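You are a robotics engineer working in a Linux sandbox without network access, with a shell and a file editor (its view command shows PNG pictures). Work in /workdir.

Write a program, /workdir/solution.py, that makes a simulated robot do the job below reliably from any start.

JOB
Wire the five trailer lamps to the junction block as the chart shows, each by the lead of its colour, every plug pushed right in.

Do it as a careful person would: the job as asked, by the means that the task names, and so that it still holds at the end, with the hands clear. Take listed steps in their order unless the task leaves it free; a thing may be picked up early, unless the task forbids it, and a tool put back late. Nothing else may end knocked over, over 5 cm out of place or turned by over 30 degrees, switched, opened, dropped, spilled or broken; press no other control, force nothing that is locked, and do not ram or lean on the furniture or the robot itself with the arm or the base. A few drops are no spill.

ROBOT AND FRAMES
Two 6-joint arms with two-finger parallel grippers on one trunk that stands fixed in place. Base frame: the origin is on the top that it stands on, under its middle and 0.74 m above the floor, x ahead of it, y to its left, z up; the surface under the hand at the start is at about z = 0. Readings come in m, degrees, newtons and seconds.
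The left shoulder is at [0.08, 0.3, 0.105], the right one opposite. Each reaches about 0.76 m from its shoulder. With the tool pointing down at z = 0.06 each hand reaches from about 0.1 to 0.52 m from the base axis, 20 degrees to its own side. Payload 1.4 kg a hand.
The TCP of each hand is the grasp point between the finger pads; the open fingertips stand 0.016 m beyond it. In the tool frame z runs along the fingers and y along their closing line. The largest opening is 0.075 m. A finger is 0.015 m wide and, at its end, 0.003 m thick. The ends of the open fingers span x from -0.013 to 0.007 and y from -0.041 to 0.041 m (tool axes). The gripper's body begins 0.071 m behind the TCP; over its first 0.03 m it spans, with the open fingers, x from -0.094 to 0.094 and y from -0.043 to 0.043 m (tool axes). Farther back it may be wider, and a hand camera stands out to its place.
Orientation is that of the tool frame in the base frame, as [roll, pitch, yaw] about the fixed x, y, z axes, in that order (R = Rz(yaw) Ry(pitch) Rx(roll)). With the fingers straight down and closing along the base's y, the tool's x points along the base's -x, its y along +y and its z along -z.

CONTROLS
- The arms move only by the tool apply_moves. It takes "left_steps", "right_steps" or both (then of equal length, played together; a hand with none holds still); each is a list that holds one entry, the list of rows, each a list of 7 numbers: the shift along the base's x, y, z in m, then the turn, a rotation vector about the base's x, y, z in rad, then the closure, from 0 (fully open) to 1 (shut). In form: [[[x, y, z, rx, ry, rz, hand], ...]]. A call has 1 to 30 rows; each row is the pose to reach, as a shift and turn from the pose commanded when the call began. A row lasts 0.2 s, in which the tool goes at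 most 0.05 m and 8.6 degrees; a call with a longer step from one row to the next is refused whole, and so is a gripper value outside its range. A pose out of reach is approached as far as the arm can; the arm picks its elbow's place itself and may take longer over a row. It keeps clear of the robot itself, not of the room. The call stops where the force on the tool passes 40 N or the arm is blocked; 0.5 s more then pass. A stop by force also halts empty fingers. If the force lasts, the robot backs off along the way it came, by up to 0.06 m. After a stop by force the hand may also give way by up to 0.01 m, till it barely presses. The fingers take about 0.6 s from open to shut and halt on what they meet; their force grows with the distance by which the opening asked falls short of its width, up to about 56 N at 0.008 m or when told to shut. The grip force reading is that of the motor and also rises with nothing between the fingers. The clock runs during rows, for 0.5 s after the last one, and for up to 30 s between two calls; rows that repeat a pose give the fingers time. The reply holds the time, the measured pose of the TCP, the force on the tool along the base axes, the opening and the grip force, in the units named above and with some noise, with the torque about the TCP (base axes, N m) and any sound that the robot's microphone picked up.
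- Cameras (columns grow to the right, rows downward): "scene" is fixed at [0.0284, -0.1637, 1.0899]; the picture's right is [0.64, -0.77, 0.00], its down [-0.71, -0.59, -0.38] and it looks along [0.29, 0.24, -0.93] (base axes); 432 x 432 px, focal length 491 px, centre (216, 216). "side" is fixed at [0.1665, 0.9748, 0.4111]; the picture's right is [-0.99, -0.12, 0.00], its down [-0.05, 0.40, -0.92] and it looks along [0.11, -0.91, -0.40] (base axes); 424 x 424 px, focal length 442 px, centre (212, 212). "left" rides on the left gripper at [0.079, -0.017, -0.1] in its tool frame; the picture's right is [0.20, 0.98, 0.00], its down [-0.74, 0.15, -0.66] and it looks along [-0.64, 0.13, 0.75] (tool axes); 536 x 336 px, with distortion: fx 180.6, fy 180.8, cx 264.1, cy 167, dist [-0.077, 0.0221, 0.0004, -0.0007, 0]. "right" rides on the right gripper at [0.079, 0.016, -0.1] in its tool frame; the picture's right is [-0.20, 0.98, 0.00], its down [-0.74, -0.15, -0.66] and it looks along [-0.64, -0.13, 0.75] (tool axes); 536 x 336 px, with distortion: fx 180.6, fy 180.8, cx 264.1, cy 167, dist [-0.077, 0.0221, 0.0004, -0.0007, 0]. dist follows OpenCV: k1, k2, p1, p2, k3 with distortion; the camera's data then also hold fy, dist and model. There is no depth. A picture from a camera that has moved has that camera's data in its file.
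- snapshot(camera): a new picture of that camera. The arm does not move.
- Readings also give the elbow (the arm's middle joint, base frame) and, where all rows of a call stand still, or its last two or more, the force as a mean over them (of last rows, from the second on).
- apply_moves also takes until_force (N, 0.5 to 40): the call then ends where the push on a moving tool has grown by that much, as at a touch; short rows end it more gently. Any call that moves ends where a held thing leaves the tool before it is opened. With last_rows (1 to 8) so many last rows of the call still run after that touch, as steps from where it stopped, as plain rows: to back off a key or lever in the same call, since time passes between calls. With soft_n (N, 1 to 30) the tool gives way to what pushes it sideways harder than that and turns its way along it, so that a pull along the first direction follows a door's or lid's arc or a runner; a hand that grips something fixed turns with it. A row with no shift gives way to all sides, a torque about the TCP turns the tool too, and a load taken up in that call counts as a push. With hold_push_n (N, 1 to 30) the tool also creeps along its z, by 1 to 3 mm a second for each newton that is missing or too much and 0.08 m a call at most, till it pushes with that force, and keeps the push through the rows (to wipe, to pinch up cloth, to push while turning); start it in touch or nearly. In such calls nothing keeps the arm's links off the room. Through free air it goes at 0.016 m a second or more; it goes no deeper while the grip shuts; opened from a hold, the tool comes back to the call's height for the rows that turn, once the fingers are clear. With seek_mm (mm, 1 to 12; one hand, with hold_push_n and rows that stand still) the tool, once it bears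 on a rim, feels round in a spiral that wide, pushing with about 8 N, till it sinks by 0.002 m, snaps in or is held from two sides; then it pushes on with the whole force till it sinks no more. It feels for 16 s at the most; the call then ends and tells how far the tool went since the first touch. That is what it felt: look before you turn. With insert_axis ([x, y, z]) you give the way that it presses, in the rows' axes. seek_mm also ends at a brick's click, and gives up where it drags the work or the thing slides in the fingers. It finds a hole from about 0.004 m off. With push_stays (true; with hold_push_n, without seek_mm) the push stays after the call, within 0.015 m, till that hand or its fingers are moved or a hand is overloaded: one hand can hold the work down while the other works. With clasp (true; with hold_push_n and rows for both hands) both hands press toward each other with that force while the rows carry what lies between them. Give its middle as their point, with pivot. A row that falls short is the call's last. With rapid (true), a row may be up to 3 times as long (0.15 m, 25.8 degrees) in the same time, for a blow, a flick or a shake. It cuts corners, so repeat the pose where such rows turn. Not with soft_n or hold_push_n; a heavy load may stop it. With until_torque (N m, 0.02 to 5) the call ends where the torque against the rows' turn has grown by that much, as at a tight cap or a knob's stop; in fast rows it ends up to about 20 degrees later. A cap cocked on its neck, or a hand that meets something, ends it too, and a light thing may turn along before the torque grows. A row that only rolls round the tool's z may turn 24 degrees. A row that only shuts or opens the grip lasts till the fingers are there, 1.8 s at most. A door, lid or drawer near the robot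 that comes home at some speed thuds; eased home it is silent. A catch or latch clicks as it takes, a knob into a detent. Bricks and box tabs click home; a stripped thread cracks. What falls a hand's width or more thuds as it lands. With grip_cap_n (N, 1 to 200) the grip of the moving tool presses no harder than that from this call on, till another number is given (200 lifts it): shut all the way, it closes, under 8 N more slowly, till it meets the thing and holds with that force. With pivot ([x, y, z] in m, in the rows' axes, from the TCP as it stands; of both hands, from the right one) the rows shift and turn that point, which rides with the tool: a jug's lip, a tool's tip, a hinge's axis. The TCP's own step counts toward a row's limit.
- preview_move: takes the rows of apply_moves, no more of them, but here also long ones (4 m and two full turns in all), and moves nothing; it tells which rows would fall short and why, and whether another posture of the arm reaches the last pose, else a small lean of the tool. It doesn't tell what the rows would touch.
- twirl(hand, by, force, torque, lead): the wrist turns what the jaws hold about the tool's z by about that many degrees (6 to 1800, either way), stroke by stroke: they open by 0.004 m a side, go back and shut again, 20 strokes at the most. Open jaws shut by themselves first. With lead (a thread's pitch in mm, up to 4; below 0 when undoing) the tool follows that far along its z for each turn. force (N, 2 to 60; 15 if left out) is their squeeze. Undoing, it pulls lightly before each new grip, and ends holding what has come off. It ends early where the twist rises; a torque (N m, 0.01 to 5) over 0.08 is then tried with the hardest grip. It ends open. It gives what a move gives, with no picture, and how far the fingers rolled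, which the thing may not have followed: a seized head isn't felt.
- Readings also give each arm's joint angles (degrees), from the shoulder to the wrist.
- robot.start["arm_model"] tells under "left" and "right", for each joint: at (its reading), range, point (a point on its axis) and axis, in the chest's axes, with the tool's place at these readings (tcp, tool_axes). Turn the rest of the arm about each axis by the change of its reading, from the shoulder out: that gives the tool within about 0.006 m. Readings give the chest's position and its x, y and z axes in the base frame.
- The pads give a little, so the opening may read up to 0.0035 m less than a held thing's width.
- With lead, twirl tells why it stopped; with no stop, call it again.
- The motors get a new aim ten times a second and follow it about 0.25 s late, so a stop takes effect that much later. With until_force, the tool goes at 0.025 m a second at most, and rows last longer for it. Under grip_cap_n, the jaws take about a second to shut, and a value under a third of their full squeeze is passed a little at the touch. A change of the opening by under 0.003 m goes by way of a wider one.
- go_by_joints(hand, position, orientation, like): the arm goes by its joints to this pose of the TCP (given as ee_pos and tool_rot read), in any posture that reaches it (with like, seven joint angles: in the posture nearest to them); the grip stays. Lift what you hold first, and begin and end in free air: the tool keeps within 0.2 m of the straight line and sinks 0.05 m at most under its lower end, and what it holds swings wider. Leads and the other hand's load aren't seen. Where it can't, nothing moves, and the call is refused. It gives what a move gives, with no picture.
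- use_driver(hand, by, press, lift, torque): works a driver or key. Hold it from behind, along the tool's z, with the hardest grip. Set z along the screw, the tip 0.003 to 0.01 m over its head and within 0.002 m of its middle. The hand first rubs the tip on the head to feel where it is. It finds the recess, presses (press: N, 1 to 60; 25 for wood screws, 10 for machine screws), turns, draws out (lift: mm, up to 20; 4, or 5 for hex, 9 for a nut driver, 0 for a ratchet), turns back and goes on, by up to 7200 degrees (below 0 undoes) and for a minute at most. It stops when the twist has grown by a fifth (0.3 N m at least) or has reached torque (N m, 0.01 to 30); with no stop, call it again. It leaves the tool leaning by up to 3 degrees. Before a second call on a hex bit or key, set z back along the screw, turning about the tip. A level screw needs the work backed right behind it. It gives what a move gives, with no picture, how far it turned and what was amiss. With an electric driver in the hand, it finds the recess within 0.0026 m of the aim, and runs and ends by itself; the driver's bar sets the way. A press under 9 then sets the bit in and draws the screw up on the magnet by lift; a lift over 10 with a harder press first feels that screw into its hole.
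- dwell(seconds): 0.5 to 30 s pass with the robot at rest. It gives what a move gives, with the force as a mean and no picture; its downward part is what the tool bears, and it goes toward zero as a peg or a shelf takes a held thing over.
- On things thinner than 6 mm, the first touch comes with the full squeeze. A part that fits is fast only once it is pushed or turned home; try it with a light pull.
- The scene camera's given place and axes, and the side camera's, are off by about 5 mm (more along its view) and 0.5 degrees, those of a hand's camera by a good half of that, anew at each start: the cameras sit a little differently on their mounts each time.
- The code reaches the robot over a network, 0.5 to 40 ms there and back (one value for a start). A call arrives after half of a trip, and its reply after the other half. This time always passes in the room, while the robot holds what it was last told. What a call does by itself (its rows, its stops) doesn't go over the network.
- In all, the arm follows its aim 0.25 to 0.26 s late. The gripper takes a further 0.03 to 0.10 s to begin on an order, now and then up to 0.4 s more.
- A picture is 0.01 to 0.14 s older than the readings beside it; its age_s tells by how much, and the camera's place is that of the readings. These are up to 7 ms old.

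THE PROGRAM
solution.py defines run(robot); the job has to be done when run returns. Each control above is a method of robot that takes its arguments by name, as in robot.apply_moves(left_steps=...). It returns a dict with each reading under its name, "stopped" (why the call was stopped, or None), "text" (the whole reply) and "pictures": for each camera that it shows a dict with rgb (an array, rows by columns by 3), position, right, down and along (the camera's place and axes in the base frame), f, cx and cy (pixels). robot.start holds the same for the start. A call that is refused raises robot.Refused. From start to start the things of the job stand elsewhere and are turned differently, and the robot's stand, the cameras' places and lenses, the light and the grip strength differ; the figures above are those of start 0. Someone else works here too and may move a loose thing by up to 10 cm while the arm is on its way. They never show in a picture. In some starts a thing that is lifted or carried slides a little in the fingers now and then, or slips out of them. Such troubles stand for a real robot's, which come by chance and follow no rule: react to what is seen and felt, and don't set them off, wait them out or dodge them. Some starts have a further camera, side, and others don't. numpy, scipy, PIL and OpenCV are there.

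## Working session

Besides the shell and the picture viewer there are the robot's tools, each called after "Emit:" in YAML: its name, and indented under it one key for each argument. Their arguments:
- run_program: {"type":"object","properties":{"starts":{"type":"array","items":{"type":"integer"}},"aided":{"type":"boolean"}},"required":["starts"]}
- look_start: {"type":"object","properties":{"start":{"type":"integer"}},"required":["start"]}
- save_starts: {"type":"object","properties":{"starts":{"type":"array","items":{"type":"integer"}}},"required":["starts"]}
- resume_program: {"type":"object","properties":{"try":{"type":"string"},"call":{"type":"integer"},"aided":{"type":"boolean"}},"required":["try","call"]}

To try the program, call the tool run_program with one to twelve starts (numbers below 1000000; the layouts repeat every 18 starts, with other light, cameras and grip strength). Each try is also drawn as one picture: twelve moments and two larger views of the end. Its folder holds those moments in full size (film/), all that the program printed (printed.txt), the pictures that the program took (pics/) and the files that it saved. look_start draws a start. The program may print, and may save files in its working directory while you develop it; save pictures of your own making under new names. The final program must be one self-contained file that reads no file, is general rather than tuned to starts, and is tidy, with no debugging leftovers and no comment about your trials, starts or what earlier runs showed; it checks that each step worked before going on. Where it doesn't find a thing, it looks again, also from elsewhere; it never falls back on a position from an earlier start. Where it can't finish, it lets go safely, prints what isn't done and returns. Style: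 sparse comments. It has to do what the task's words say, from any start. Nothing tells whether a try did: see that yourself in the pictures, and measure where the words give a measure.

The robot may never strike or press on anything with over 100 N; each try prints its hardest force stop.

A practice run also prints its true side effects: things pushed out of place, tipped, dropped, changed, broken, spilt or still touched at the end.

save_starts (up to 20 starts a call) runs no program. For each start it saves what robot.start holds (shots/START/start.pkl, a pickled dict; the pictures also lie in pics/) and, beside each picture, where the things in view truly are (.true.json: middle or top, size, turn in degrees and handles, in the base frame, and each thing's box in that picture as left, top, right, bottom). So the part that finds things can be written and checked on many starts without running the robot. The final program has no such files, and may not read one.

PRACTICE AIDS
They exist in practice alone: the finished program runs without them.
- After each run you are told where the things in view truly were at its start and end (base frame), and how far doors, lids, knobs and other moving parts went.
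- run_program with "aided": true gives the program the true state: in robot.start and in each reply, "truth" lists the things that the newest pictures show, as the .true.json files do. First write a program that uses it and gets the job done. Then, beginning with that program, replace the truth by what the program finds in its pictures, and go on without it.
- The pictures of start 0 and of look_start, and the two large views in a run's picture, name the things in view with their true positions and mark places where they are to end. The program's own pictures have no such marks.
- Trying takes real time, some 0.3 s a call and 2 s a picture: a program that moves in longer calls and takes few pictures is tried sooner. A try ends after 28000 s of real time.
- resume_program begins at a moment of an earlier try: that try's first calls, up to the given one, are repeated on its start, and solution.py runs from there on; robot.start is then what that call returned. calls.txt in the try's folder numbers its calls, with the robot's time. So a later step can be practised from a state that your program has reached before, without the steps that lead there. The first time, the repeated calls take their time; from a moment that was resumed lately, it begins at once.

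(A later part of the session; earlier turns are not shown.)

```bash
cd /workdir; sed -n 95,215p runs/007_start4/dbg.txt | cut -c1-210
```

```text
[68] touch -7.000 [ 0. 0.1 -1.3]
[69]  mv l 1 [0. 0. 5.2] [0. 0. 0.] -> t111.2 [ 314.8 -190.5 30.9] F [-5.3 7. -0.5] w29.3 
[70] down -0.443 rel [ 4.1 2.6 -0.1] 0.763 true (324 -188 7) tilt 90
[71]  mv l 3 [ 0. 0. -1.] [0. 0. 0.] -> t112.4 [ 314.9 -191.3 30.2] F [ 0.7 -1.2 2.6] w12.1 
[72]  mv l 5 [ 0.6 18. 45. ] [0. 0. 0.] -> t113.9 [ 315.5 -172.5 71.9] F [ 0.3 -0.7 -2.1] w12.1 
[73] held [21.2 0. 2.1] [57.2 0. 2.5] ref [-3.8 0. -0. ] 0.643 true (321 -171 48) tilt 89
[73] travel left 17
[74]  mv l 18 [ -2.4 264.4 -8.6] [-1.2 4.5 90.8] -> t118.2 [312.3 92.5 66.7] F [ 1.4 -1.3 3.3] w12.1 
[75] sight False ['left tail', 'left side', '1', '2', '4', 'plate', '_left side', '_left side', '_left side', '_1', '_4', '_5', '_plate', '_plate', '_plate', '_left tail', '_left tail', '_left tail'] [ 4.4 6.6 
[76]  mv l 4 [ 22.8 -1.1 -13.8] [ 0.1 -0.4 0.2] -> t120.2 [335.3 91.4 51.5] F [-4.3 3.3 -1.3] w12.1 
[77] sight True ['left tail', 'left side', '1', '2', '4', 'plate', '_left side', '_left side', '_left side', '_1', '_4', '_5', '_plate', '_plate', '_plate', '_left tail', '_left tail', '_left tail'] [ 4. 6.6 -7
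[77] aim [-8.6 -0.1 -0.8] now [-1.9 0.1 0.2] 0.638 true (347 100 34) tilt 90
[78]  mv l 6 [17.1 0.1 0.9] [ 0. 0.1 -0.1] -> t122.7 [348.3 92.4 52.1] F [-5.9 2.6 1.4] w12.1 
[78] touch: short 4.385 off [-4.4 0.8 -0.5] 
[79]  mv l 6 [ 67.4 -13.4 44.5] [ -5.2 -18.4 6.5] -> t124.4 [360.4 93.9 54.6] F [-21. 2.1 -4. ] w12.0 snap
[79] push 19 short -7.761 off [7.7 2.3 2. ] [ 0.4 -1.6 1.2] snap
[80]  mv l 5 [-67.4 13.4 -44.5] [ 5.2 18.4 -6.5] -> t125.9 [355.4 91.7 52.1] F [ 0.4 -1.1 0.9] w12.0 
[80] relaxed: short -2.715 off [ 2.7 0.1 -0.5]
[81]  mv l 1 [1.6 0.7 0. ] [ 0.1 -0.1 0.1] -> t126.6 [355.7 92. 52.1] F [-4.7 1.7 0. ] w12.0 
[82]  mv l 2 [0. 0. 0.] [0. 0. 0.] -> t127.8 [355.8 91.6 52.1] F [-1.4 1.1 -0.8] w23.0 
[83]  mv l 5 [-10.5 -0.2 45. ] [-0. 0. 0.] -> t129.3 [346.2 92.1 97.4] F [ 0. 0.6 -1.8] w23.0 
[84] sight True ['left tail', 'left side', '1', '2', '4', 'plate', '_left side', '_left side', '_left side', '_1', '_3', '_4', '_5', '_plate', '_plate', '_plate', '_left tail', '_left tail', '_left tail', '_2']
[84] gap 3 brown dist 0.179 fill 1.000 score 1.000 0.722 true (366 100 34) tilt 89
[84] HOME 3 brown 0.001 true (366 100 34) tilt 89
[84] travel left 13
[85]  mv l 14 [-144.9 308.5 52.9] [ 3.1 29.9 -1.9] -> t133.6 [199.1 399.7 149.5] F [-0.5 -0.1 -1.1] w30.1 
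[89] plugs ye(362,245|92|0.95) ye(358,-349|-89|0.93) wh(173,430|87|0.99) wh(140,-173|-93|1.00) br(324,437|105|0.99) gr(169,-340|-92|1.00) gr(182,253|91|0.93) bl(246,-328|-101|1.00)
[89] options gr>4:1.6 bl>right side:1.6 wh>2:1.9 wh>plate:1.9 br>left side:1.9 ye>1:2.6
[89] GRASP green right behind 0.017 [181.6 251.7 6.5] 90.725 flip 0 lean 35 roll 0 -> 4 entry 0 cost 0.000
[89] travel right 26
[90]  mv r 27 [-18.3 646.1 -57.9] [ 25.3 -25. 88.1] -> t152.1 [181.9 245.2 90.7] F [0.4 6.4 1.1] w30.2 
[91] refind [182.1 254.7 22.2] 86.911 0.950 1.000 true (180 261 7) tilt 90
[91] room [25. 19.5]
[92]  mv r 2 [ -0.5 1.7 -26.1] [ 0.3 -0.1 -4. ] -> t153.5 [181.1 247.2 66.9] F [-0.4 -4.4 -0.9] w28.9 
[93] refind [179. 254.1 22.1] 86.296 1.000 1.000 true (180 261 7) tilt 90
[93] room [25. 19.5]
[94]  mv r 1 [ -2.6 -1.1 -14.1] [ 0. 0. -0.5] -> t154.5 [178.9 246.5 51.9] F [2.2 3.1 1.4] w28.9 
[95]  mv r 2 [ -0.4 0.5 -13.1] [0. 0.1 0.1] -> t155.5 [178.4 246.4 39.9] F [ 2.2 10.6 0.5] w28.9 
[96]  mv r 3 [ 0.1 0.6 -7.1] [0. 0. 0.] -> t156.6 [178.4 247.7 32.7] F [-0.9 -4.1 2.2] w28.9 
[97]  mv r 2 [ 0. 0. -5.] [0. 0. 0.] -> t157.5 [178.8 248. 28.2] F [2. 2.5 2. ] w28.9 
[98]  mv r 2 [ 0. 0. -5.] [0. 0. 0.] -> t158.4 [178.2 248. 26.7] F [2.2 5.8 6.6] w28.9 
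[98] touch -10.000 [-0.3 1. -6.1]
[99]  mv r 1 [0. 0. 3.4] [0. 0. 0.] -> t159.1 [178.6 248.7 26.8] F [ -2.8 -11.3 -0.6] w28.9 
[100] down -5.538 rel [2.8 0.6 2.2] 0.886 true (180 261 7) tilt 90
[101]  mv r 1 [0. 0. 5.] [ 0. -0. 0.] -> t160.0 [177.6 248.3 29.5] F [ 0.4 -2.4 -0.7] w28.9 
[102]  mv r 1 [1.3 4. 1.6] [-0.4 0. -0.1] -> t160.9 [178.7 252. 31.5] F [ -3.5 -12.1 -1.5] w28.9 
[103]  mv r 3 [ 0.2 0.3 -6.4] [0. 0. 0.] -> t162.1 [179.6 251.9 26.9] F [-1.8 -5.3 1.1] w28.9 
[104]  mv r 2 [ 0. 0. -5.] [0. 0. 0.] -> t163.0 [179.2 251.7 26. ] F [-0.4 0.7 9.4] w28.9 
[104] touch -7.000 [ 0.3 -0.6 -1.1]
[105]  mv r 1 [0. 0. 5.4] [0. 0. 0.] -> t163.7 [179.3 252. 27.9] F [-2.5 -8.5 -0.6] w28.9 
[106] down -1.331 rel [-0.4 0.7 1.4] 0.885 true (180 261 7) tilt 90
[107]  mv r 3 [ 0. 0. -1.] [0. 0. 0.] -> t164.9 [179.8 252.6 27.2] F [0.4 2.3 2.7] w12.2 
[108]  mv r 5 [ 0.2 -17.9 43.6] [ 0. -0. 0.] -> t166.5 [179.9 234.5 65.9] F [-0.4 -1.7 -3.4] w12.1 
[109] held [16.9 0. 1.6] [57.3 0. -1.7] ref [-1.9 -0.1 0.7] 0.614 true (178 243 45) tilt 89
[109] travel right 17
[110]  mv r 18 [ 143.5 -175.3 -6.8] [ 0.5 -1.2 -87.5] -> t170.7 [324.3 58.3 61.8] F [-0.1 0.9 0.6] w12.2 
[111] sight False ['left side', '1', '2', 'plate', 'right side', '_left side', '_left side', '_left side', '_1', '_3', '_plate', '_plate', '_plate', '_2', '_right side', '_right side', '_right side', '_right ta
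[112]  mv r 3 [ 20.6 1.3 -11.4] [ 0.1 0.2 -0.4] -> t172.5 [344.8 59.4 49.9] F [-2.1 -3.5 -0.6] w12.2 
[113] sight True ['1', '2', 'plate', 'right side', '_left side', '_1', '_3', '_plate', '_plate', '_plate', '_2', '_right side', '_right side', '_right side'] [-1.2 -2. -6.5] [ 0.3 -0.9 1.4]
[113] aim [-8. -1.1 0.5] now [-1.6 0.2 0.2] 0.694 true (351 59 34) tilt 90
[114]  mv r 6 [16.5 1. -0.3] [0.1 0.2 0.2] -> t174.7 [354. 59.2 49.7] F [-6.6 -4.3 3.8] w12.2 
[114] touch: short 7.431 off [-7.4 -1. -0.2] 
[115]  mv r 6 [57.3 6. 32.1] [ 3.8 -15.7 -6.8] -> t176.4 [365.2 58.2 50.6] F [-18. 3.6 3.5] w12.1 snap
[115] push 19 short -3.809 off [ 3.8 -2. 0.7] [-0.4 -1. -1. ] snap
[116]  mv r 5 [-57.3 -6. -32.1] [-3.8 15.7 6.8] -> t177.9 [359.7 60.1 49.5] F [-2.3 -3.7 -0.4] w12.1 
[116] relaxed: short 1.721 off [-1.7 -0.1 -0.4]
[117]  mv r 1 [-1. -1.1 -0.3] [-0.2 0.2 -0. ] -> t178.6 [359.6 60.1 49.5] F [-2.8 -1.8 0.2] w12.1 
[118]  mv r 2 [0. 0. 0.] [0. 0. 0.] -> t179.9 [359.4 60.1 49.5] F [1.2 1.4 1.5] w23.1 
[119]  mv r 5 [-10.5 0.3 45. ] [-0. 0. 0.] -> t181.5 [348.9 61.9 92.5] F [-0.3 -2. -1.7] w23.1 
[120] sight True ['left side', '1', '2', 'plate', 'right side', '_left side', '_left side', '_1', '_3', '_4', '_5', '_plate', '_plate', '_plate', '_2', '_right side', '_right side', '_right side'] [-1.2 -1.7 -6
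[120] gap 4 green dist 0.177 fill 1.000 score 0.962 0.500 true (366 60 34) tilt 90
[120] HOME 4 green 0.001 true (366 60 34) tilt 90
[120] travel right 19
[121]  mv r 20 [-149.2 -460.4 55.5] [ 0.8 32.5 1.4] -> t186.8 [ 200.4 -400.6 149.8] F [ 1.6 -1.2 1. ] w30.1 
[125] plugs ye(358,-351|-89|0.96) ye(362,245|91|0.94) wh(173,430|87|0.99) wh(140,-173|-93|1.00) br(324,437|106|0.99) gr(168,-360|-97|1.00) bl(250,-335|-85|1.00)
[125] options bl>right side:1.1 wh>2:1.9 wh>plate:1.9 br>left side:2.1 ye>1:2.6 ye>1(relay):2.8
[125] GRASP blue right behind 0.017 [ 249.4 -333.8 6.5] -84.561 flip 0 lean 35 roll 0 -> right side entry 0 cost 0.000
[125] travel right 16
[126]  mv r 17 [ 48.9 71.9 -57.9] [-23.6 -25.9 -82.2] -> t200.5 [ 248.8 -327.6 93.6] F [-0.3 -0.5 1.2] w30.1 
[127] refind [ 246. -339.7 12.6] -86.090 1.000 1.000 true (245 -335 7) tilt 90
[127] room [25. 25.]
[128]  mv r 3 [ -2.1 -5.1 -38.6] [ 0.1 -0.1 -1.6] -> t201.9 [ 246.9 -333.5 52.9] F [-2.8 -1.2 -1.5] w29.1 
[129] refind [ 246.4 -333.5 14.7] -86.789 0.982 0.964 true (245 -335 7) tilt 90
[129] room [25. 25.]
[130]  mv r 1 [ 0.2 7.1 -8.2] [ 0.2 -0.2 -0.8] -> t202.9 [ 246.9 -326.8 44.1] F [-2.5 -2.3 -1.6] w29.1 
[131]  mv r 2 [ -0.9 0.5 -12.6] [-0.1 -0. 0.1] -> t203.8 [ 246.2 -325.8 32.3] F [ 0. -1.1 1.9] w29.1 
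[132]  mv r 3 [-0.2 -0.5 -6.8] [0. 0. 0.] -> t204.9 [ 245.7 -326.8 25.7] F [-0.2 1.8 2.4] w29.1 
[133]  mv r 2 [ 0. 0. -5.] [0. 0. 0.] -> t205.8 [ 246.1 -326.4 20.9] F [0.7 0.1 1.2] w29.1 
[134]  mv r 2 [ 0. 0. -5.] [0. 0. 0.] -> t206.8 [ 245.8 -326.4 18.7] F [ 2.1 2.5 12.1] w29.0 
[135]  mv r 2 [ 0. 0. -5.] [0. 0. 0.] -> t207.7 [ 243.6 -327.1 15.9] F [ 1. 7.7 22.3] w29.0 
[135] touch -15.000 [-2.4 -0.8 -9.6]
[136]  mv r 1 [0. 0. 4.9] [0. 0. 0.] -> t208.4 [ 245.7 -326.6 18.6] F [-0.1 4.4 10.1] w29.0 
[137] down -5.959 rel [1.4 0.9 2.5] 0.773 true (245 -335 7) tilt 90
[138]  mv r 3 [ 0. 0. -1.] [0. 0. 0.] -> t209.7 [ 243.7 -327. 18.5] F [-2.6 1.8 14. ] w12.0 
[139]  mv r 5 [-1.7 17.9 45. ] [ 0. -0. 0.] -> t211.2 [ 244.6 -308.3 59.4] F [ 1. -0.8 -1. ] w12.0 
[140] held [18.1 0. 3.4] [57.3 0. 0.2] ref [-0.5 0. 0.2] 0.644 true (243 -318 47) tilt 92
[140] travel right 19
[141]  mv r 20 [ 73.4 66.3 -10.2] [-1.8 0.6 85.3] -> t215.8 [ 316.6 -243.1 49.9] F [-1.1 0.9 0.7] w12.0 
[142] sight False ['plate', 'right side', 'right tail', '_plate', '_plate', '_plate', '_right side', '_right side', '_right tail', '_right tail', '_right tail'] [-0.2 -0.1 4. ] [1.3 1.5 1.6]
[143]  mv r 5 [ 25.4 36.1 -11.8] [ 0. -0.7 -0. ] -> t217.9 [ 341. -206.6 36.5] F [-2.7 -2.2 -1.2] w12.0 
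[144] sight True ['plate', 'right tail', '_plate', '_plate', '_plate', '_right tail', '_right tail', '_right tail'] [-0.6 -1.9 2.5] [1.2 1.6 1.3]
[144] aim [-10.3 -1.1 -3.5] now [-0.1 0.2 0.4] 0.612 true (352 -206 28) tilt 95
[145]  mv r 2 [1.3 1.2 3.2] [ 0.1 -0.6 -0.2] -> t219.3 [ 342.8 -205.4 39.7] F [ 1.5 -0.4 0.1] w12.0 
[146] sight True ['plate', 'right tail', '_plate', '_plate', '_plate', '_right side', '_right tail', '_right tail', '_right tail'] [-0.4 -2. 2.3] [1.2 1.6 1.5]
[146] aim [-8.5 -0.4 0.1] now [-0.3 0.2 -0. ] 0.509 true (354 -205 32) tilt 96
[147]  mv r 6 [17. 0.5 -0.1] [-0. 0.1 -0.1] -> t221.3 [ 351.1 -206.8 39.4] F [-15.5 -0.9 13.5] w11.9 
[147] touch: short 8.421 off [-8.4 -1.5 -0.7] 
[148]  mv r 6 [70.6 11.3 55.9] [ 4.5 -20.3 -4. ] -> t223.1 [ 359.5 -206.7 42.7] F [-22.9 -3.2 -1.4] w11.9 snap
[148] push 19 short -0.114 off [-0. -1.4 2.6] [-0.4 -0.1 -0.6] snap
[149]  mv r 5 [-70.6 -11.3 -55.9] [-4.5 20.3 4. ] -> t224.8 [ 355. -206.8 39.4] F [-6.4 -1.1 5.3] w11.9 
[149] relaxed: short 4.493 off [-4.5 -1.5 -0.7]
[150]  mv r 1 [-6.1 -2.6 -1.4] [-0.4 1.2 0.1] -> t225.5 [ 354.9 -207.2 39.6] F [-2. 1. -0.4] w11.9 
[151]  mv r 2 [0. 0. 0.] [0. 0. 0.] -> t226.6 [ 354.4 -207.8 39.3] F [ 0.6 -0.1 0.9] w22.9 
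[152]  mv r 5 [-10.5 0.3 45. ] [-0. -0. -0.] -> t228.2 [ 344.2 -206. 84.4] F [ 1.3 -0.2 -1.7] w22.9 
[153] sight True ['plate', 'right tail', '_5', '_plate', '_plate', '_plate', '_right side', '_right side', '_right side', '_right tail', '_right tail', '_right tail'] [ 0.7 -1.3 1.9] [1.2 1.5 1.5]
[153] gap right side blue dist 0.180 fill 1.000 score 1.000 0.527 true (365 -205 32) tilt 95
[153] HOME right side blue 0.001 true (365 -205 32) tilt 95
[153] travel right 9
[154]  mv r 10 [-144.5 -193.5 65.6] [ 2. 32.6 1.2] -> t231.3 [ 198.9 -400.5 149.5] F [ 0.2 0.1 -2.2] w29.7 
[158] plugs ye(358,-350|-89|0.96) ye(362,245|91|0.93) wh(173,430|87|1.00) wh(140,-173|-93|1.00) br(324,437|105|0.99) gr(169,-360|-96|1.00)
[158] options wh>2:1.9 wh>plate:1.9 br>left side:2.0 ye>1(relay):2.8 gr>right tail:2.9 ye>left tail(relay):3.2
```

```bash
cd /workdir; grep -c . runs/007_*/dbg.txt; grep -E "RESEAT|SLIP|DROPPED|NOT IN|BAD" runs/007_*/dbg.txt | cut -c1-150 | head -50; cat t21.py; python3 t21.py 007_start8 | tail -15 | cut -c1-220
```

```text
runs/007_start13/dbg.txt:1172
runs/007_start16/dbg.txt:1550
runs/007_start4/dbg.txt:645
runs/007_start6/dbg.txt:924
runs/007_start8/dbg.txt:1624
runs/007_start9/dbg.txt:665
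runs/007_start13/dbg.txt:[527] BAD WIDTH 0.100
runs/007_start13/dbg.txt:[545] BAD WIDTH 0.300
runs/007_start13/dbg.txt:[792] RESEAT left tail 0.005
runs/007_start16/dbg.txt:[152] NOT IN
runs/007_start16/dbg.txt:[218] NOT IN
runs/007_start16/dbg.txt:[295] NOT IN
runs/007_start16/dbg.txt:[638] NOT IN
runs/007_start6/dbg.txt:[547] RESEAT left tail 0.005
runs/007_start6/dbg.txt:[574] RESEAT 1 0.003
runs/007_start8/dbg.txt:[229] NOT IN
runs/007_start8/dbg.txt:[308] NOT IN
runs/007_start8/dbg.txt:[432] NOT IN
runs/007_start8/dbg.txt:[541] NOT IN
runs/007_start8/dbg.txt:[660] NOT IN
runs/007_start8/dbg.txt:[1017] BAD WIDTH 0.000
from dv import *
import sys
for d in sorted(glob.glob(f'runs/{sys.argv[1]}_start*')):
    r=Run(d.split('/')[1]); b=[k for n in r.keeps for t,k in r.keeps[n] if t=='board'][0]; B=Board(b['origin'],b['yaw']); H={}
    seats={k['name']:(n,k['colour']) for n in sorted(r.keeps) for t,k in r.keeps[n] if t=='seat'}
    for name,(n0,c) in seats.items():
        h=[]
        for n in sorted(r.shots):
            if n<n0: continue
            for t in r.calls[n][2].get('truth') or []:
                if t['name']==c+' plug' and np.linalg.norm(t['centre']-B.socket(name)+0.0155*X)<0.03:
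                    x=round(t['centre'][0]*1e3)
                    if not h or h[-1][1]!=x: h.append((n,x))
        H[name]=h
    x0=np.median([h[-1][1] for h in H.values() if h])
    print(d.split('start')[1],x0,' | '.join('%s %s'%(k,' '.join('%d@%d'%(x-np.ceil(x0),n) for n,x in h)) for k,h in H.items() if len(h)!=1 or h[0][1]<x0-0.6))
```

```bash
cd /workdir; n=$(grep -n RESEAT runs/007_start9/dbg.txt | head -1 | cut -d: -f1); f=runs/007_start9/dbg.txt; if [ -z "$n" ]; then f=$(grep -l RESEAT runs/007_*/dbg.txt | head -1); n=$(grep -n RESEAT $f | head -1 | cut -d: -f1); fi; echo $f; sed -n "$((n-7)),$((n+18))p" $f | cut -c1-200; cat t9.py
```

```text
runs/007_start13/dbg.txt
[788] REVIEW left tail 0.003
[788] travel left 7
[789]  mv l 8 [196.3 13. -59. ] [ 0.3 -33.9 -1.1] -> t1122.6 [396.7 412.9 91.1] F [-0.7 0.5 2.1] w26.5 
[790] sight False ['_left side', '_left side', '_left tail', '_left tail', '_left tail', '_left side'] [-0.4 1.9 0.4] [-0.4 1.9 1.2]
[791]  mv l 4 [ 6. -1.4 -23.9] [ 0.1 -0.1 -0. ] -> t1124.3 [402.8 410.5 68. ] F [-1.7 -0.1 0.3] w26.5 
[792] sight True ['_left side', '_left side', '_left tail', '_left tail', '_left side'] [-0.5 2. -0.1] [-0.4 1.9 1.2]
[792] gap left tail yellow dist 0.155 fill 1.000 score 0.821 4.580 true (414 410 35) tilt 88
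[792] RESEAT left tail 0.005
[793]  mv l 4 [ 1.5 1.2 -22.3] [ 0.4 -0.2 0.1] -> t1126.0 [403.8 411.3 45.3] F [-0.6 0.4 1.5] w26.5 
[794]  mv l 2 [0. 0. 0.] [0. 0. 0.] -> t1127.1 [404.1 411.1 44.6] F [1.7 1.4 1. ] w12.2 
[795]  mv l 2 [5.1 0.4 1.2] [-0.2 0.3 -0.2] -> t1128.1 [404.6 411.1 44.8] F [-6.3 -1.8 2.9] w12.2 
[795] touch: short 4.604 off [-4.6 -0.4 -1. ] 
[796]  mv l 6 [72.5 9.4 58.9] [ 4.3 -20.9 -4.1] -> t1129.8 [410.5 410.1 47. ] F [-28.8 -2. 4.9] w12.2 
[796] push 19 short -1.361 off [ 1.3 -1.4 1.2] [-0.4 -0.3 -0.2] 
[797]  mv l 6 [15.4 0.9 19.4] [ 1.3 -5.4 -1.3] -> t1131.4 [404.7 410.6 45.3] F [1.5 1.2 1.6] w12.2 stopped in row 6 (left hand): the arm was blocked; the commanded pose is no 
[797] push 24 short 4.500 off [-4.5 -0.9 -0.5] [-0.6 1.2 0.4] 
[797] relaxed: short 4.500 off [-4.5 -0.9 -0.5]
[798]  mv l 1 [0. 0. 0.] [0. 0. 0.] -> t1132.1 [404.8 410.7 45.3] F [1.3 0.9 2.9] w12.2 
[799]  mv l 2 [0. 0. 0.] [0. 0. 0.] -> t1133.3 [408.4 411.4 46.6] F [-1.9 0.5 0.9] w23.2 
[800]  mv l 5 [-10.5 0.2 45. ] [-0. 0. -0.] -> t1134.8 [399.7 410. 92.1] F [-0.6 -1.1 -2.6] w23.2 
[800] travel left 7
[801]  mv l 8 [-194.2 -10.8 59.7] [ 0.4 32.7 0.9] -> t1137.0 [207.2 399. 152.1] F [ 1.5 -0.1 0.7] w30.5 
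[801] RESYNC [-7.2 1. -2.1]
[801] gap 2 white dist 0.212 fill 1.000 score 0.731 -0.479 true (416 -85 34) tilt 90
[801] gap 2 white dist 0.221 fill 1.000 score 0.769 0.593 true (416 -85 34) tilt 90
[801] gap 2 white dist 0.238 fill 1.000 score 0.577 0.409 true (416 -85 34) tilt 90
from dv import *
import dv
import time,sys
class Fake:
    def __init__(s,i): s.start=pickle.load(open(f'shots/{i}/start.pkl','rb'))
dv.dbg=lambda *a:None
for i in map(int,sys.argv[1:]):
    r=Fake(i); J=Job(r); t=time.time()
    J.board=Board.from_lenses([View(p) for p in r.start['pictures'].values()]); J.cell=Cell(J.board,J.arms); P=J.planner=Planner(J.cell); J.wiring=WIRING
    J.views=[J.cell.screen(View(p) if c not in HANDS else hview(c,p,r.start)) for c,p in r.start['pictures'].items()]
    for h,a in J.arms.items():
        a.p,a.R=a.aim=PARK[h]; a.opening=0.03
    J.gather(J.views); bench=Bench(J.views,J.board); out=[]
    for h,a in J.arms.items():
        out.append(''.join(str(int(J.cell.route(a,(J.board.world([-.07,y,.1]),attitude(0,LEAN)),0.05,0.045) is not None)) for y in STOPS[h]))
        out.append(''.join(str(int(J.cell.route(a,(shoulder_of(h)*[1,1,0]+re*toward(b*SIDE[h])+0.14*Z,attitude(b*SIDE[h],-5)),0.05,0.045) is not None)) for b,re in ((50, 0.2), (-15, 0.2), (-55, 0.19), (-65, 0.3))))
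    print(i,'tour/scan',out,'entry',' '.join('%.1f'%min(P.entries[h,n][0] for h in HANDS) for n in SOCKETS),len(J.plugs),'plugs')
    for p in J.plugs+J.stand_ins():
        names=sorted(WIRING[p.colour],key=lambda n:-SOCKETS[n]); n=names[0 if p.axis[1]>0 else 1]; t=time.time()
        g=(p.view and P.direct(p,n)) or P.relay(p,n,bench)
        if g is None: print('   ',p.colour,n,p.middle[:2],'NONE',bool(p.view)); continue
        a=J.arms[g.hand]; q,R=g.pose(); rt=J.cell.route(a,P.hover(g),0.03,0.045); a.p,a.R=a.aim=q+0.045*Z,R
        ax=attitude(0,LEAN)[0]; held=Plug(p.colour,PAD+HOLD*ax,ax)
        if g.socket: goal=J.before(n,held,g.entry,0.04,0 if n.isdigit() else 0.036*np.sign(0.3*SIDE[g.hand]-J.board.socket(n)[1]),0.012)
        else: goal=g.pose(*g.rest); goal=goal[0]+0.028*Z,goal[1]
        rt2=J.cell.route(a,goal,0,0.03); a.p,a.R=a.aim=goal; rt3=J.cell.route(a,PARK[g.hand],0.03,0.045); a.p,a.R=a.aim=PARK[g.hand]
        if not(rt and rt2 and rt3) or not g.socket: print('   ',p.colour,n,p.middle[:2],'' if p.view else 'STANDIN',g.hand[0],'b %.3f'%g.behind,g.flip,g.lean,g.roll,'c%.1f'%g.cost,g.rest and (g.rest[0][:2],round(heading(g.rest[1]))),'rt',rt and len(rt),rt2 and len(rt2),rt3 and len(rt3),'%.0fs'%(time.time()-t))
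```

```bash
cd /workdir; python3 t21.py 007 | cut -c1-420; grep -E "RESEAT" -A9 runs/007_start6/dbg.txt | cut -c1-170; tail -5 runs/007_start13/printed.txt; ls runs/007_start13
```

```text
13 416.0 left tail 0@51 -1@554 -2@556 -1@803 | right tail -1@128
16 365.5 3 -2@503
4 366.0 right side -1@153 | left side 0@231 -1@246 | left tail -1@302 | right tail -1@380
6 416.0 left tail -1@69 -3@430 -2@558 | left side -1@148 | 1 0@247 -2@430 0@586 | right tail -1@297 | plate -2@375
8 315.0 1 1@355 0@441 | 4 1@479 -1@925
9 416.0 left side -1@158 | left tail -1@277 | right tail -1@368
[547] RESEAT left tail 0.005
[548]  mv l 4 [ 2.1 -0.8 -21.8] [ 0.1 -0.2 0.1] -> t731.6 [404.2 311.2 44.7] F [-0.7 0.2 1.4] w26.0 
[549]  mv l 2 [0. 0. 0.] [0. 0. 0.] -> t732.8 [404.2 310.8 43.9] F [-1.5 -0.1 1. ] w12.8 
[550]  mv l 2 [ 5.1 -0. 1.6] [ 0.3 -0.3 -0.1] -> t733.7 [404.8 310.2 44. ] F [-3.9 0.6 2.4] w12.8 
[550] touch: short 4.473 off [-4.5 -0.6 -1.5] 
[551]  mv l 6 [77.2 1.3 64.7] [ 0.5 -22.6 -0.4] -> t735.4 [411.5 309.8 47.1] F [-25.8 0.2 -0.9] w12.8 
[551] push 19 short -2.270 off [ 2.2 -1. 1.6] [-0.1 -0.8 0.1] 
[552]  mv l 6 [16. 0.2 21.6] [ 0.2 -6. -0.1] -> t736.7 [405.4 310.2 44.3] F [ 1. -0.5 2. ] w12.8 stopped in row 4 (left hand): the arm was blocked; the commanded pose is 
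[552] push 24 short 3.912 off [-3.9 -0.6 -1.2] [-0.1 0.9 0.3] 
[552] relaxed: short 3.912 off [-3.9 -0.6 -1.2]
--
[574] RESEAT 1 0.003
[575]  mv l 4 [ 3.4 -0.3 -21.9] [ 0. 0.1 -0.1] -> t776.3 [404.7 78.4 46.4] F [ 0.4 -0.4 1.7] w25.5 
[576]  mv l 2 [0. 0. 0.] [0. 0. 0.] -> t777.4 [405. 78.1 46. ] F [-0.5 0.4 1.1] w12.2 
[577]  mv l 2 [ 2.9 -0.1 1.2] [-0.1 0.2 0.1] -> t778.3 [405.7 78.4 46.6] F [-3.7 1.8 -0.2] w12.2 
[577] touch: short 2.199 off [-2.2 0.4 -0.6] 
[578]  mv l 6 [ 66.5 -12.8 47.6] [ -5.7 -18.4 6.1] -> t780.1 [412.1 79. 49.1] F [-19.9 0.7 -2.8] w12.2 
[578] push 19 short -4.220 off [4.2 1. 1.9] [-0.1 -0.9 0.5] 
[579]  mv l 6 [14.9 -1.3 15.6] [-1.7 -4.7 1.9] -> t781.8 [413.5 79.5 49.9] F [-21.4 -1.1 -1. ] w12.2 
[579] push 24 short -5.628 off [5.6 1.5 2.7] [ 0.1 -1.1 0.7] 
[580]  mv l 5 [-81.4 14.2 -63.2] [ 7.3 23.1 -8.1] -> t783.3 [407. 77.6 46.7] F [ 2.3 -3.4 3.4] w12.2 
All ten plugs are in.
calls.txt
dbg.txt
film
film.png
log.pkl
pics
printed.txt
solution.py
```

```bash
cd /workdir; awk -F'[][]' '$2>=893 && $2<=930' runs/007_start8/dbg.txt | cut -c1-190
```

```text
[893] plugs wh(74,-146|-62|1.00) gr(132,-399|-93|1.00) bl(264,-319|-15|0.83)
[893] options wh>plate(relay):6.2 gr>right tail(relay):6.4 bl>right side(relay):6.7
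[893] GRASP white left behind 0.065 [ 81.5 -144.7 2.3] 161.224 flip 180 lean 5 roll 0 -> (array([ 180. , -100. , 2.3]), -156.00844332873382) entry 0 cost 7.679
[893] travel left 23
[894]  mv l 24 [-118.1 -544.9 -58.5] [ -0.3 -2. -18.8] -> t1159.8 [ 82.7 -143.8 92.7] F [-1.4 10.1 -2.8] w30.2 
[895] on lead [ 76.3 -160.2 2.3] 131.224 1.000
[895] room [20.3 9.3]
[896]  mv l 6 [ -3.7 -15. -43.9] [ -0.1 0. -30.2] -> t1160.6 [ 83.2 -144.2 92.4] F [-1.3 5.3 -1.6] w15.2 
[896] travel left 23
[897]  mv l 24 [116.8 544.2 57.6] [ 0.2 2.2 18.7] -> t1166.1 [198.6 399.2 149.6] F [1.1 0.4 0.9] w30.0 
[901] plugs wh(74,-146|-62|1.00) gr(132,-399|-93|1.00) bl(265,-319|-15|0.81)
[901] options gr>right tail(relay):6.4 bl>right side(relay):6.7 wh>plate(relay):6.9
[901] GRASP green left behind 0.304 [ 99.3 -115.8 2.3] -80.821 flip 0 lean 5 roll 0 -> (array([160. , -60. , 2.3]), -94.65827659459795) entry 0 cost 7.940
[901] travel left 22
[902]  mv l 23 [-100.6 -516.2 -58.5] [ -1.4 -1.7 -80.8] -> t1179.3 [ 97.5 -117.2 91.4] F [ 0.1 -2.3 0. ] w30.0 
[903] on lead [ 86.4 -117.9 2.3] -80.821 1.000
[903] room [25. 25.]
[904]  mv l 3 [-11.6 -2.1 -42.9] [ 0.1 0.1 -0. ] -> t1180.4 [ 87.5 -118.8 48.4] F [ 1.4 -2.6 1. ] w21.1 
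[905] on lead [ 84.5 -118.2 2.3] -80.821 1.000
[905] room [25. 25.]
[906]  mv l 1 [ -3.2 -0.9 -11.9] [-0. -0. 0.1] -> t1181.2 [ 83.9 -119.8 36.6] F [ 0.8 -5.3 1.3] w21.1 
[907]  mv l 1 [ 0.7 1.2 -5.1] [-0.1 -0.1 0.1] -> t1181.9 [ 84.2 -119. 31.4] F [ 0.2 -8.2 0.5] w21.1 
[908]  mv l 2 [ 0.4 0.4 -5.9] [0. 0. 0.] -> t1182.8 [ 85.1 -119. 24.6] F [0.5 2.4 0.3] w21.1 
[909]  mv l 2 [ 0. 0. -5.] [0. 0. 0.] -> t1183.8 [ 85.3 -118.7 22. ] F [ 0.5 -4.7 4.7] w21.1 
[910]  mv l 2 [ 0. 0. -5.] [0. 0. 0.] -> t1184.7 [ 85.2 -118.6 20.8] F [ 0.5 -5.5 12.4] w21.0 
[910] touch -1.000 [ 0.6 -0. 4.3]
[911]  mv l 1 [0. 0. 4.8] [0. 0. 0.] -> t1185.4 [ 85. -118.6 21.8] F [-0.4 6.2 2.4] w21.2 
[912]  mv l 3 [ 0. 0. -1.] [0. 0. 0.] -> t1186.5 [ 84.7 -118.7 21.6] F [0. 4.1 4.5] w3.0 
[913]  mv l 5 [-2.9 17.8 45. ] [ 0. -0. -0.] -> t1188.0 [ 83. -101.7 62.8] F [ 0.3 -1.6 -1.8] w3.0 
[913] travel left 8
[914]  mv l 9 [ 73.5 -5.5 -20. ] [ 0. 0. -14.1] -> t1190.4 [ 156.2 -107.5 46.2] F [ 0.5 -0.7 0.7] w3.0 
[915]  mv l 7 [ 3.8 47.1 -14.7] [ 0.1 -0.1 -0.2] -> t1192.3 [160.7 -61.2 29.2] F [ 0.6 -5.1 0. ] w3.0 
[916]  mv l 2 [-0.7 0.8 -3.7] [0. 0. 0.] -> t1193.2 [160. -59. 25.9] F [ 1. -3.7 0.2] w3.0 
[917]  mv l 2 [ 0. 0. -5.] [0. 0. 0.] -> t1194.1 [159.5 -58.4 20.4] F [ 1.1 -6.2 0.6] w3.0 
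[918]  mv l 2 [ 0. 0. -5.] [0. 0. 0.] -> t1195.0 [159.2 -58.6 19.2] F [ 1.7 -6.3 8.9] w3.0 
[918] touch -1.000 [-0.8 1.8 2.7]
[919]  mv l 1 [0. 0. 3.2] [0. 0. 0.] -> t1195.8 [159.3 -58.5 19.7] F [-0.2 -1.6 3.7] w3.0 
[920]  mv l 2 [0. 0. 0.] [0. 0. 0.] -> t1196.9 [158.4 -58.2 19.8] F [ 0.8 -2.2 3.3] w16.2 
[921]  mv l 5 [ 0.9 10.5 45. ] [ 0. -0. 0.] -> t1198.4 [158.7 -48.4 63.7] F [ 0.2 0. -1.5] w16.2 
[921] travel left 19
[922]  mv l 20 [ 39.8 447. 85.6] [ 1.5 1.5 94.9] -> t1203.0 [207.6 372.3 149.4] F [ 5.4 -9.2 -1.5] w30.8 
[922] travel left 3
[923]  mv l 4 [0. 0. 0.] [0. 0. 0.] -> t1204.3 [207.6 372.3 149.4] F [ 4.4 -9.3 -1.5] w30.8 
[923] travel left 3
[924]  mv l 4 [0. 0. 0.] [0. 0. 0.] -> t1205.6 [207.5 372.3 149.4] F [ 4.5 -8.7 -3. ] w30.7 
[924] RESYNC [-7.5 27.7 0.6]
[928] plugs wh(74,-146|-62|1.00) gr(231,184|142|0.91) bl(265,-314|163|0.88)
[928] options gr>right tail(relay):6.2 bl>right side(relay):6.7 wh>plate(relay):6.9
[928] SCAN
[928] travel left 9
[929]  mv l 10 [-18.9 80.9 -9.4] [ 2.2 12.7 47.1] -> t1217.6 [181.3 478.3 140.2] F [1.8 2. 1. ] w49.9 pop
```

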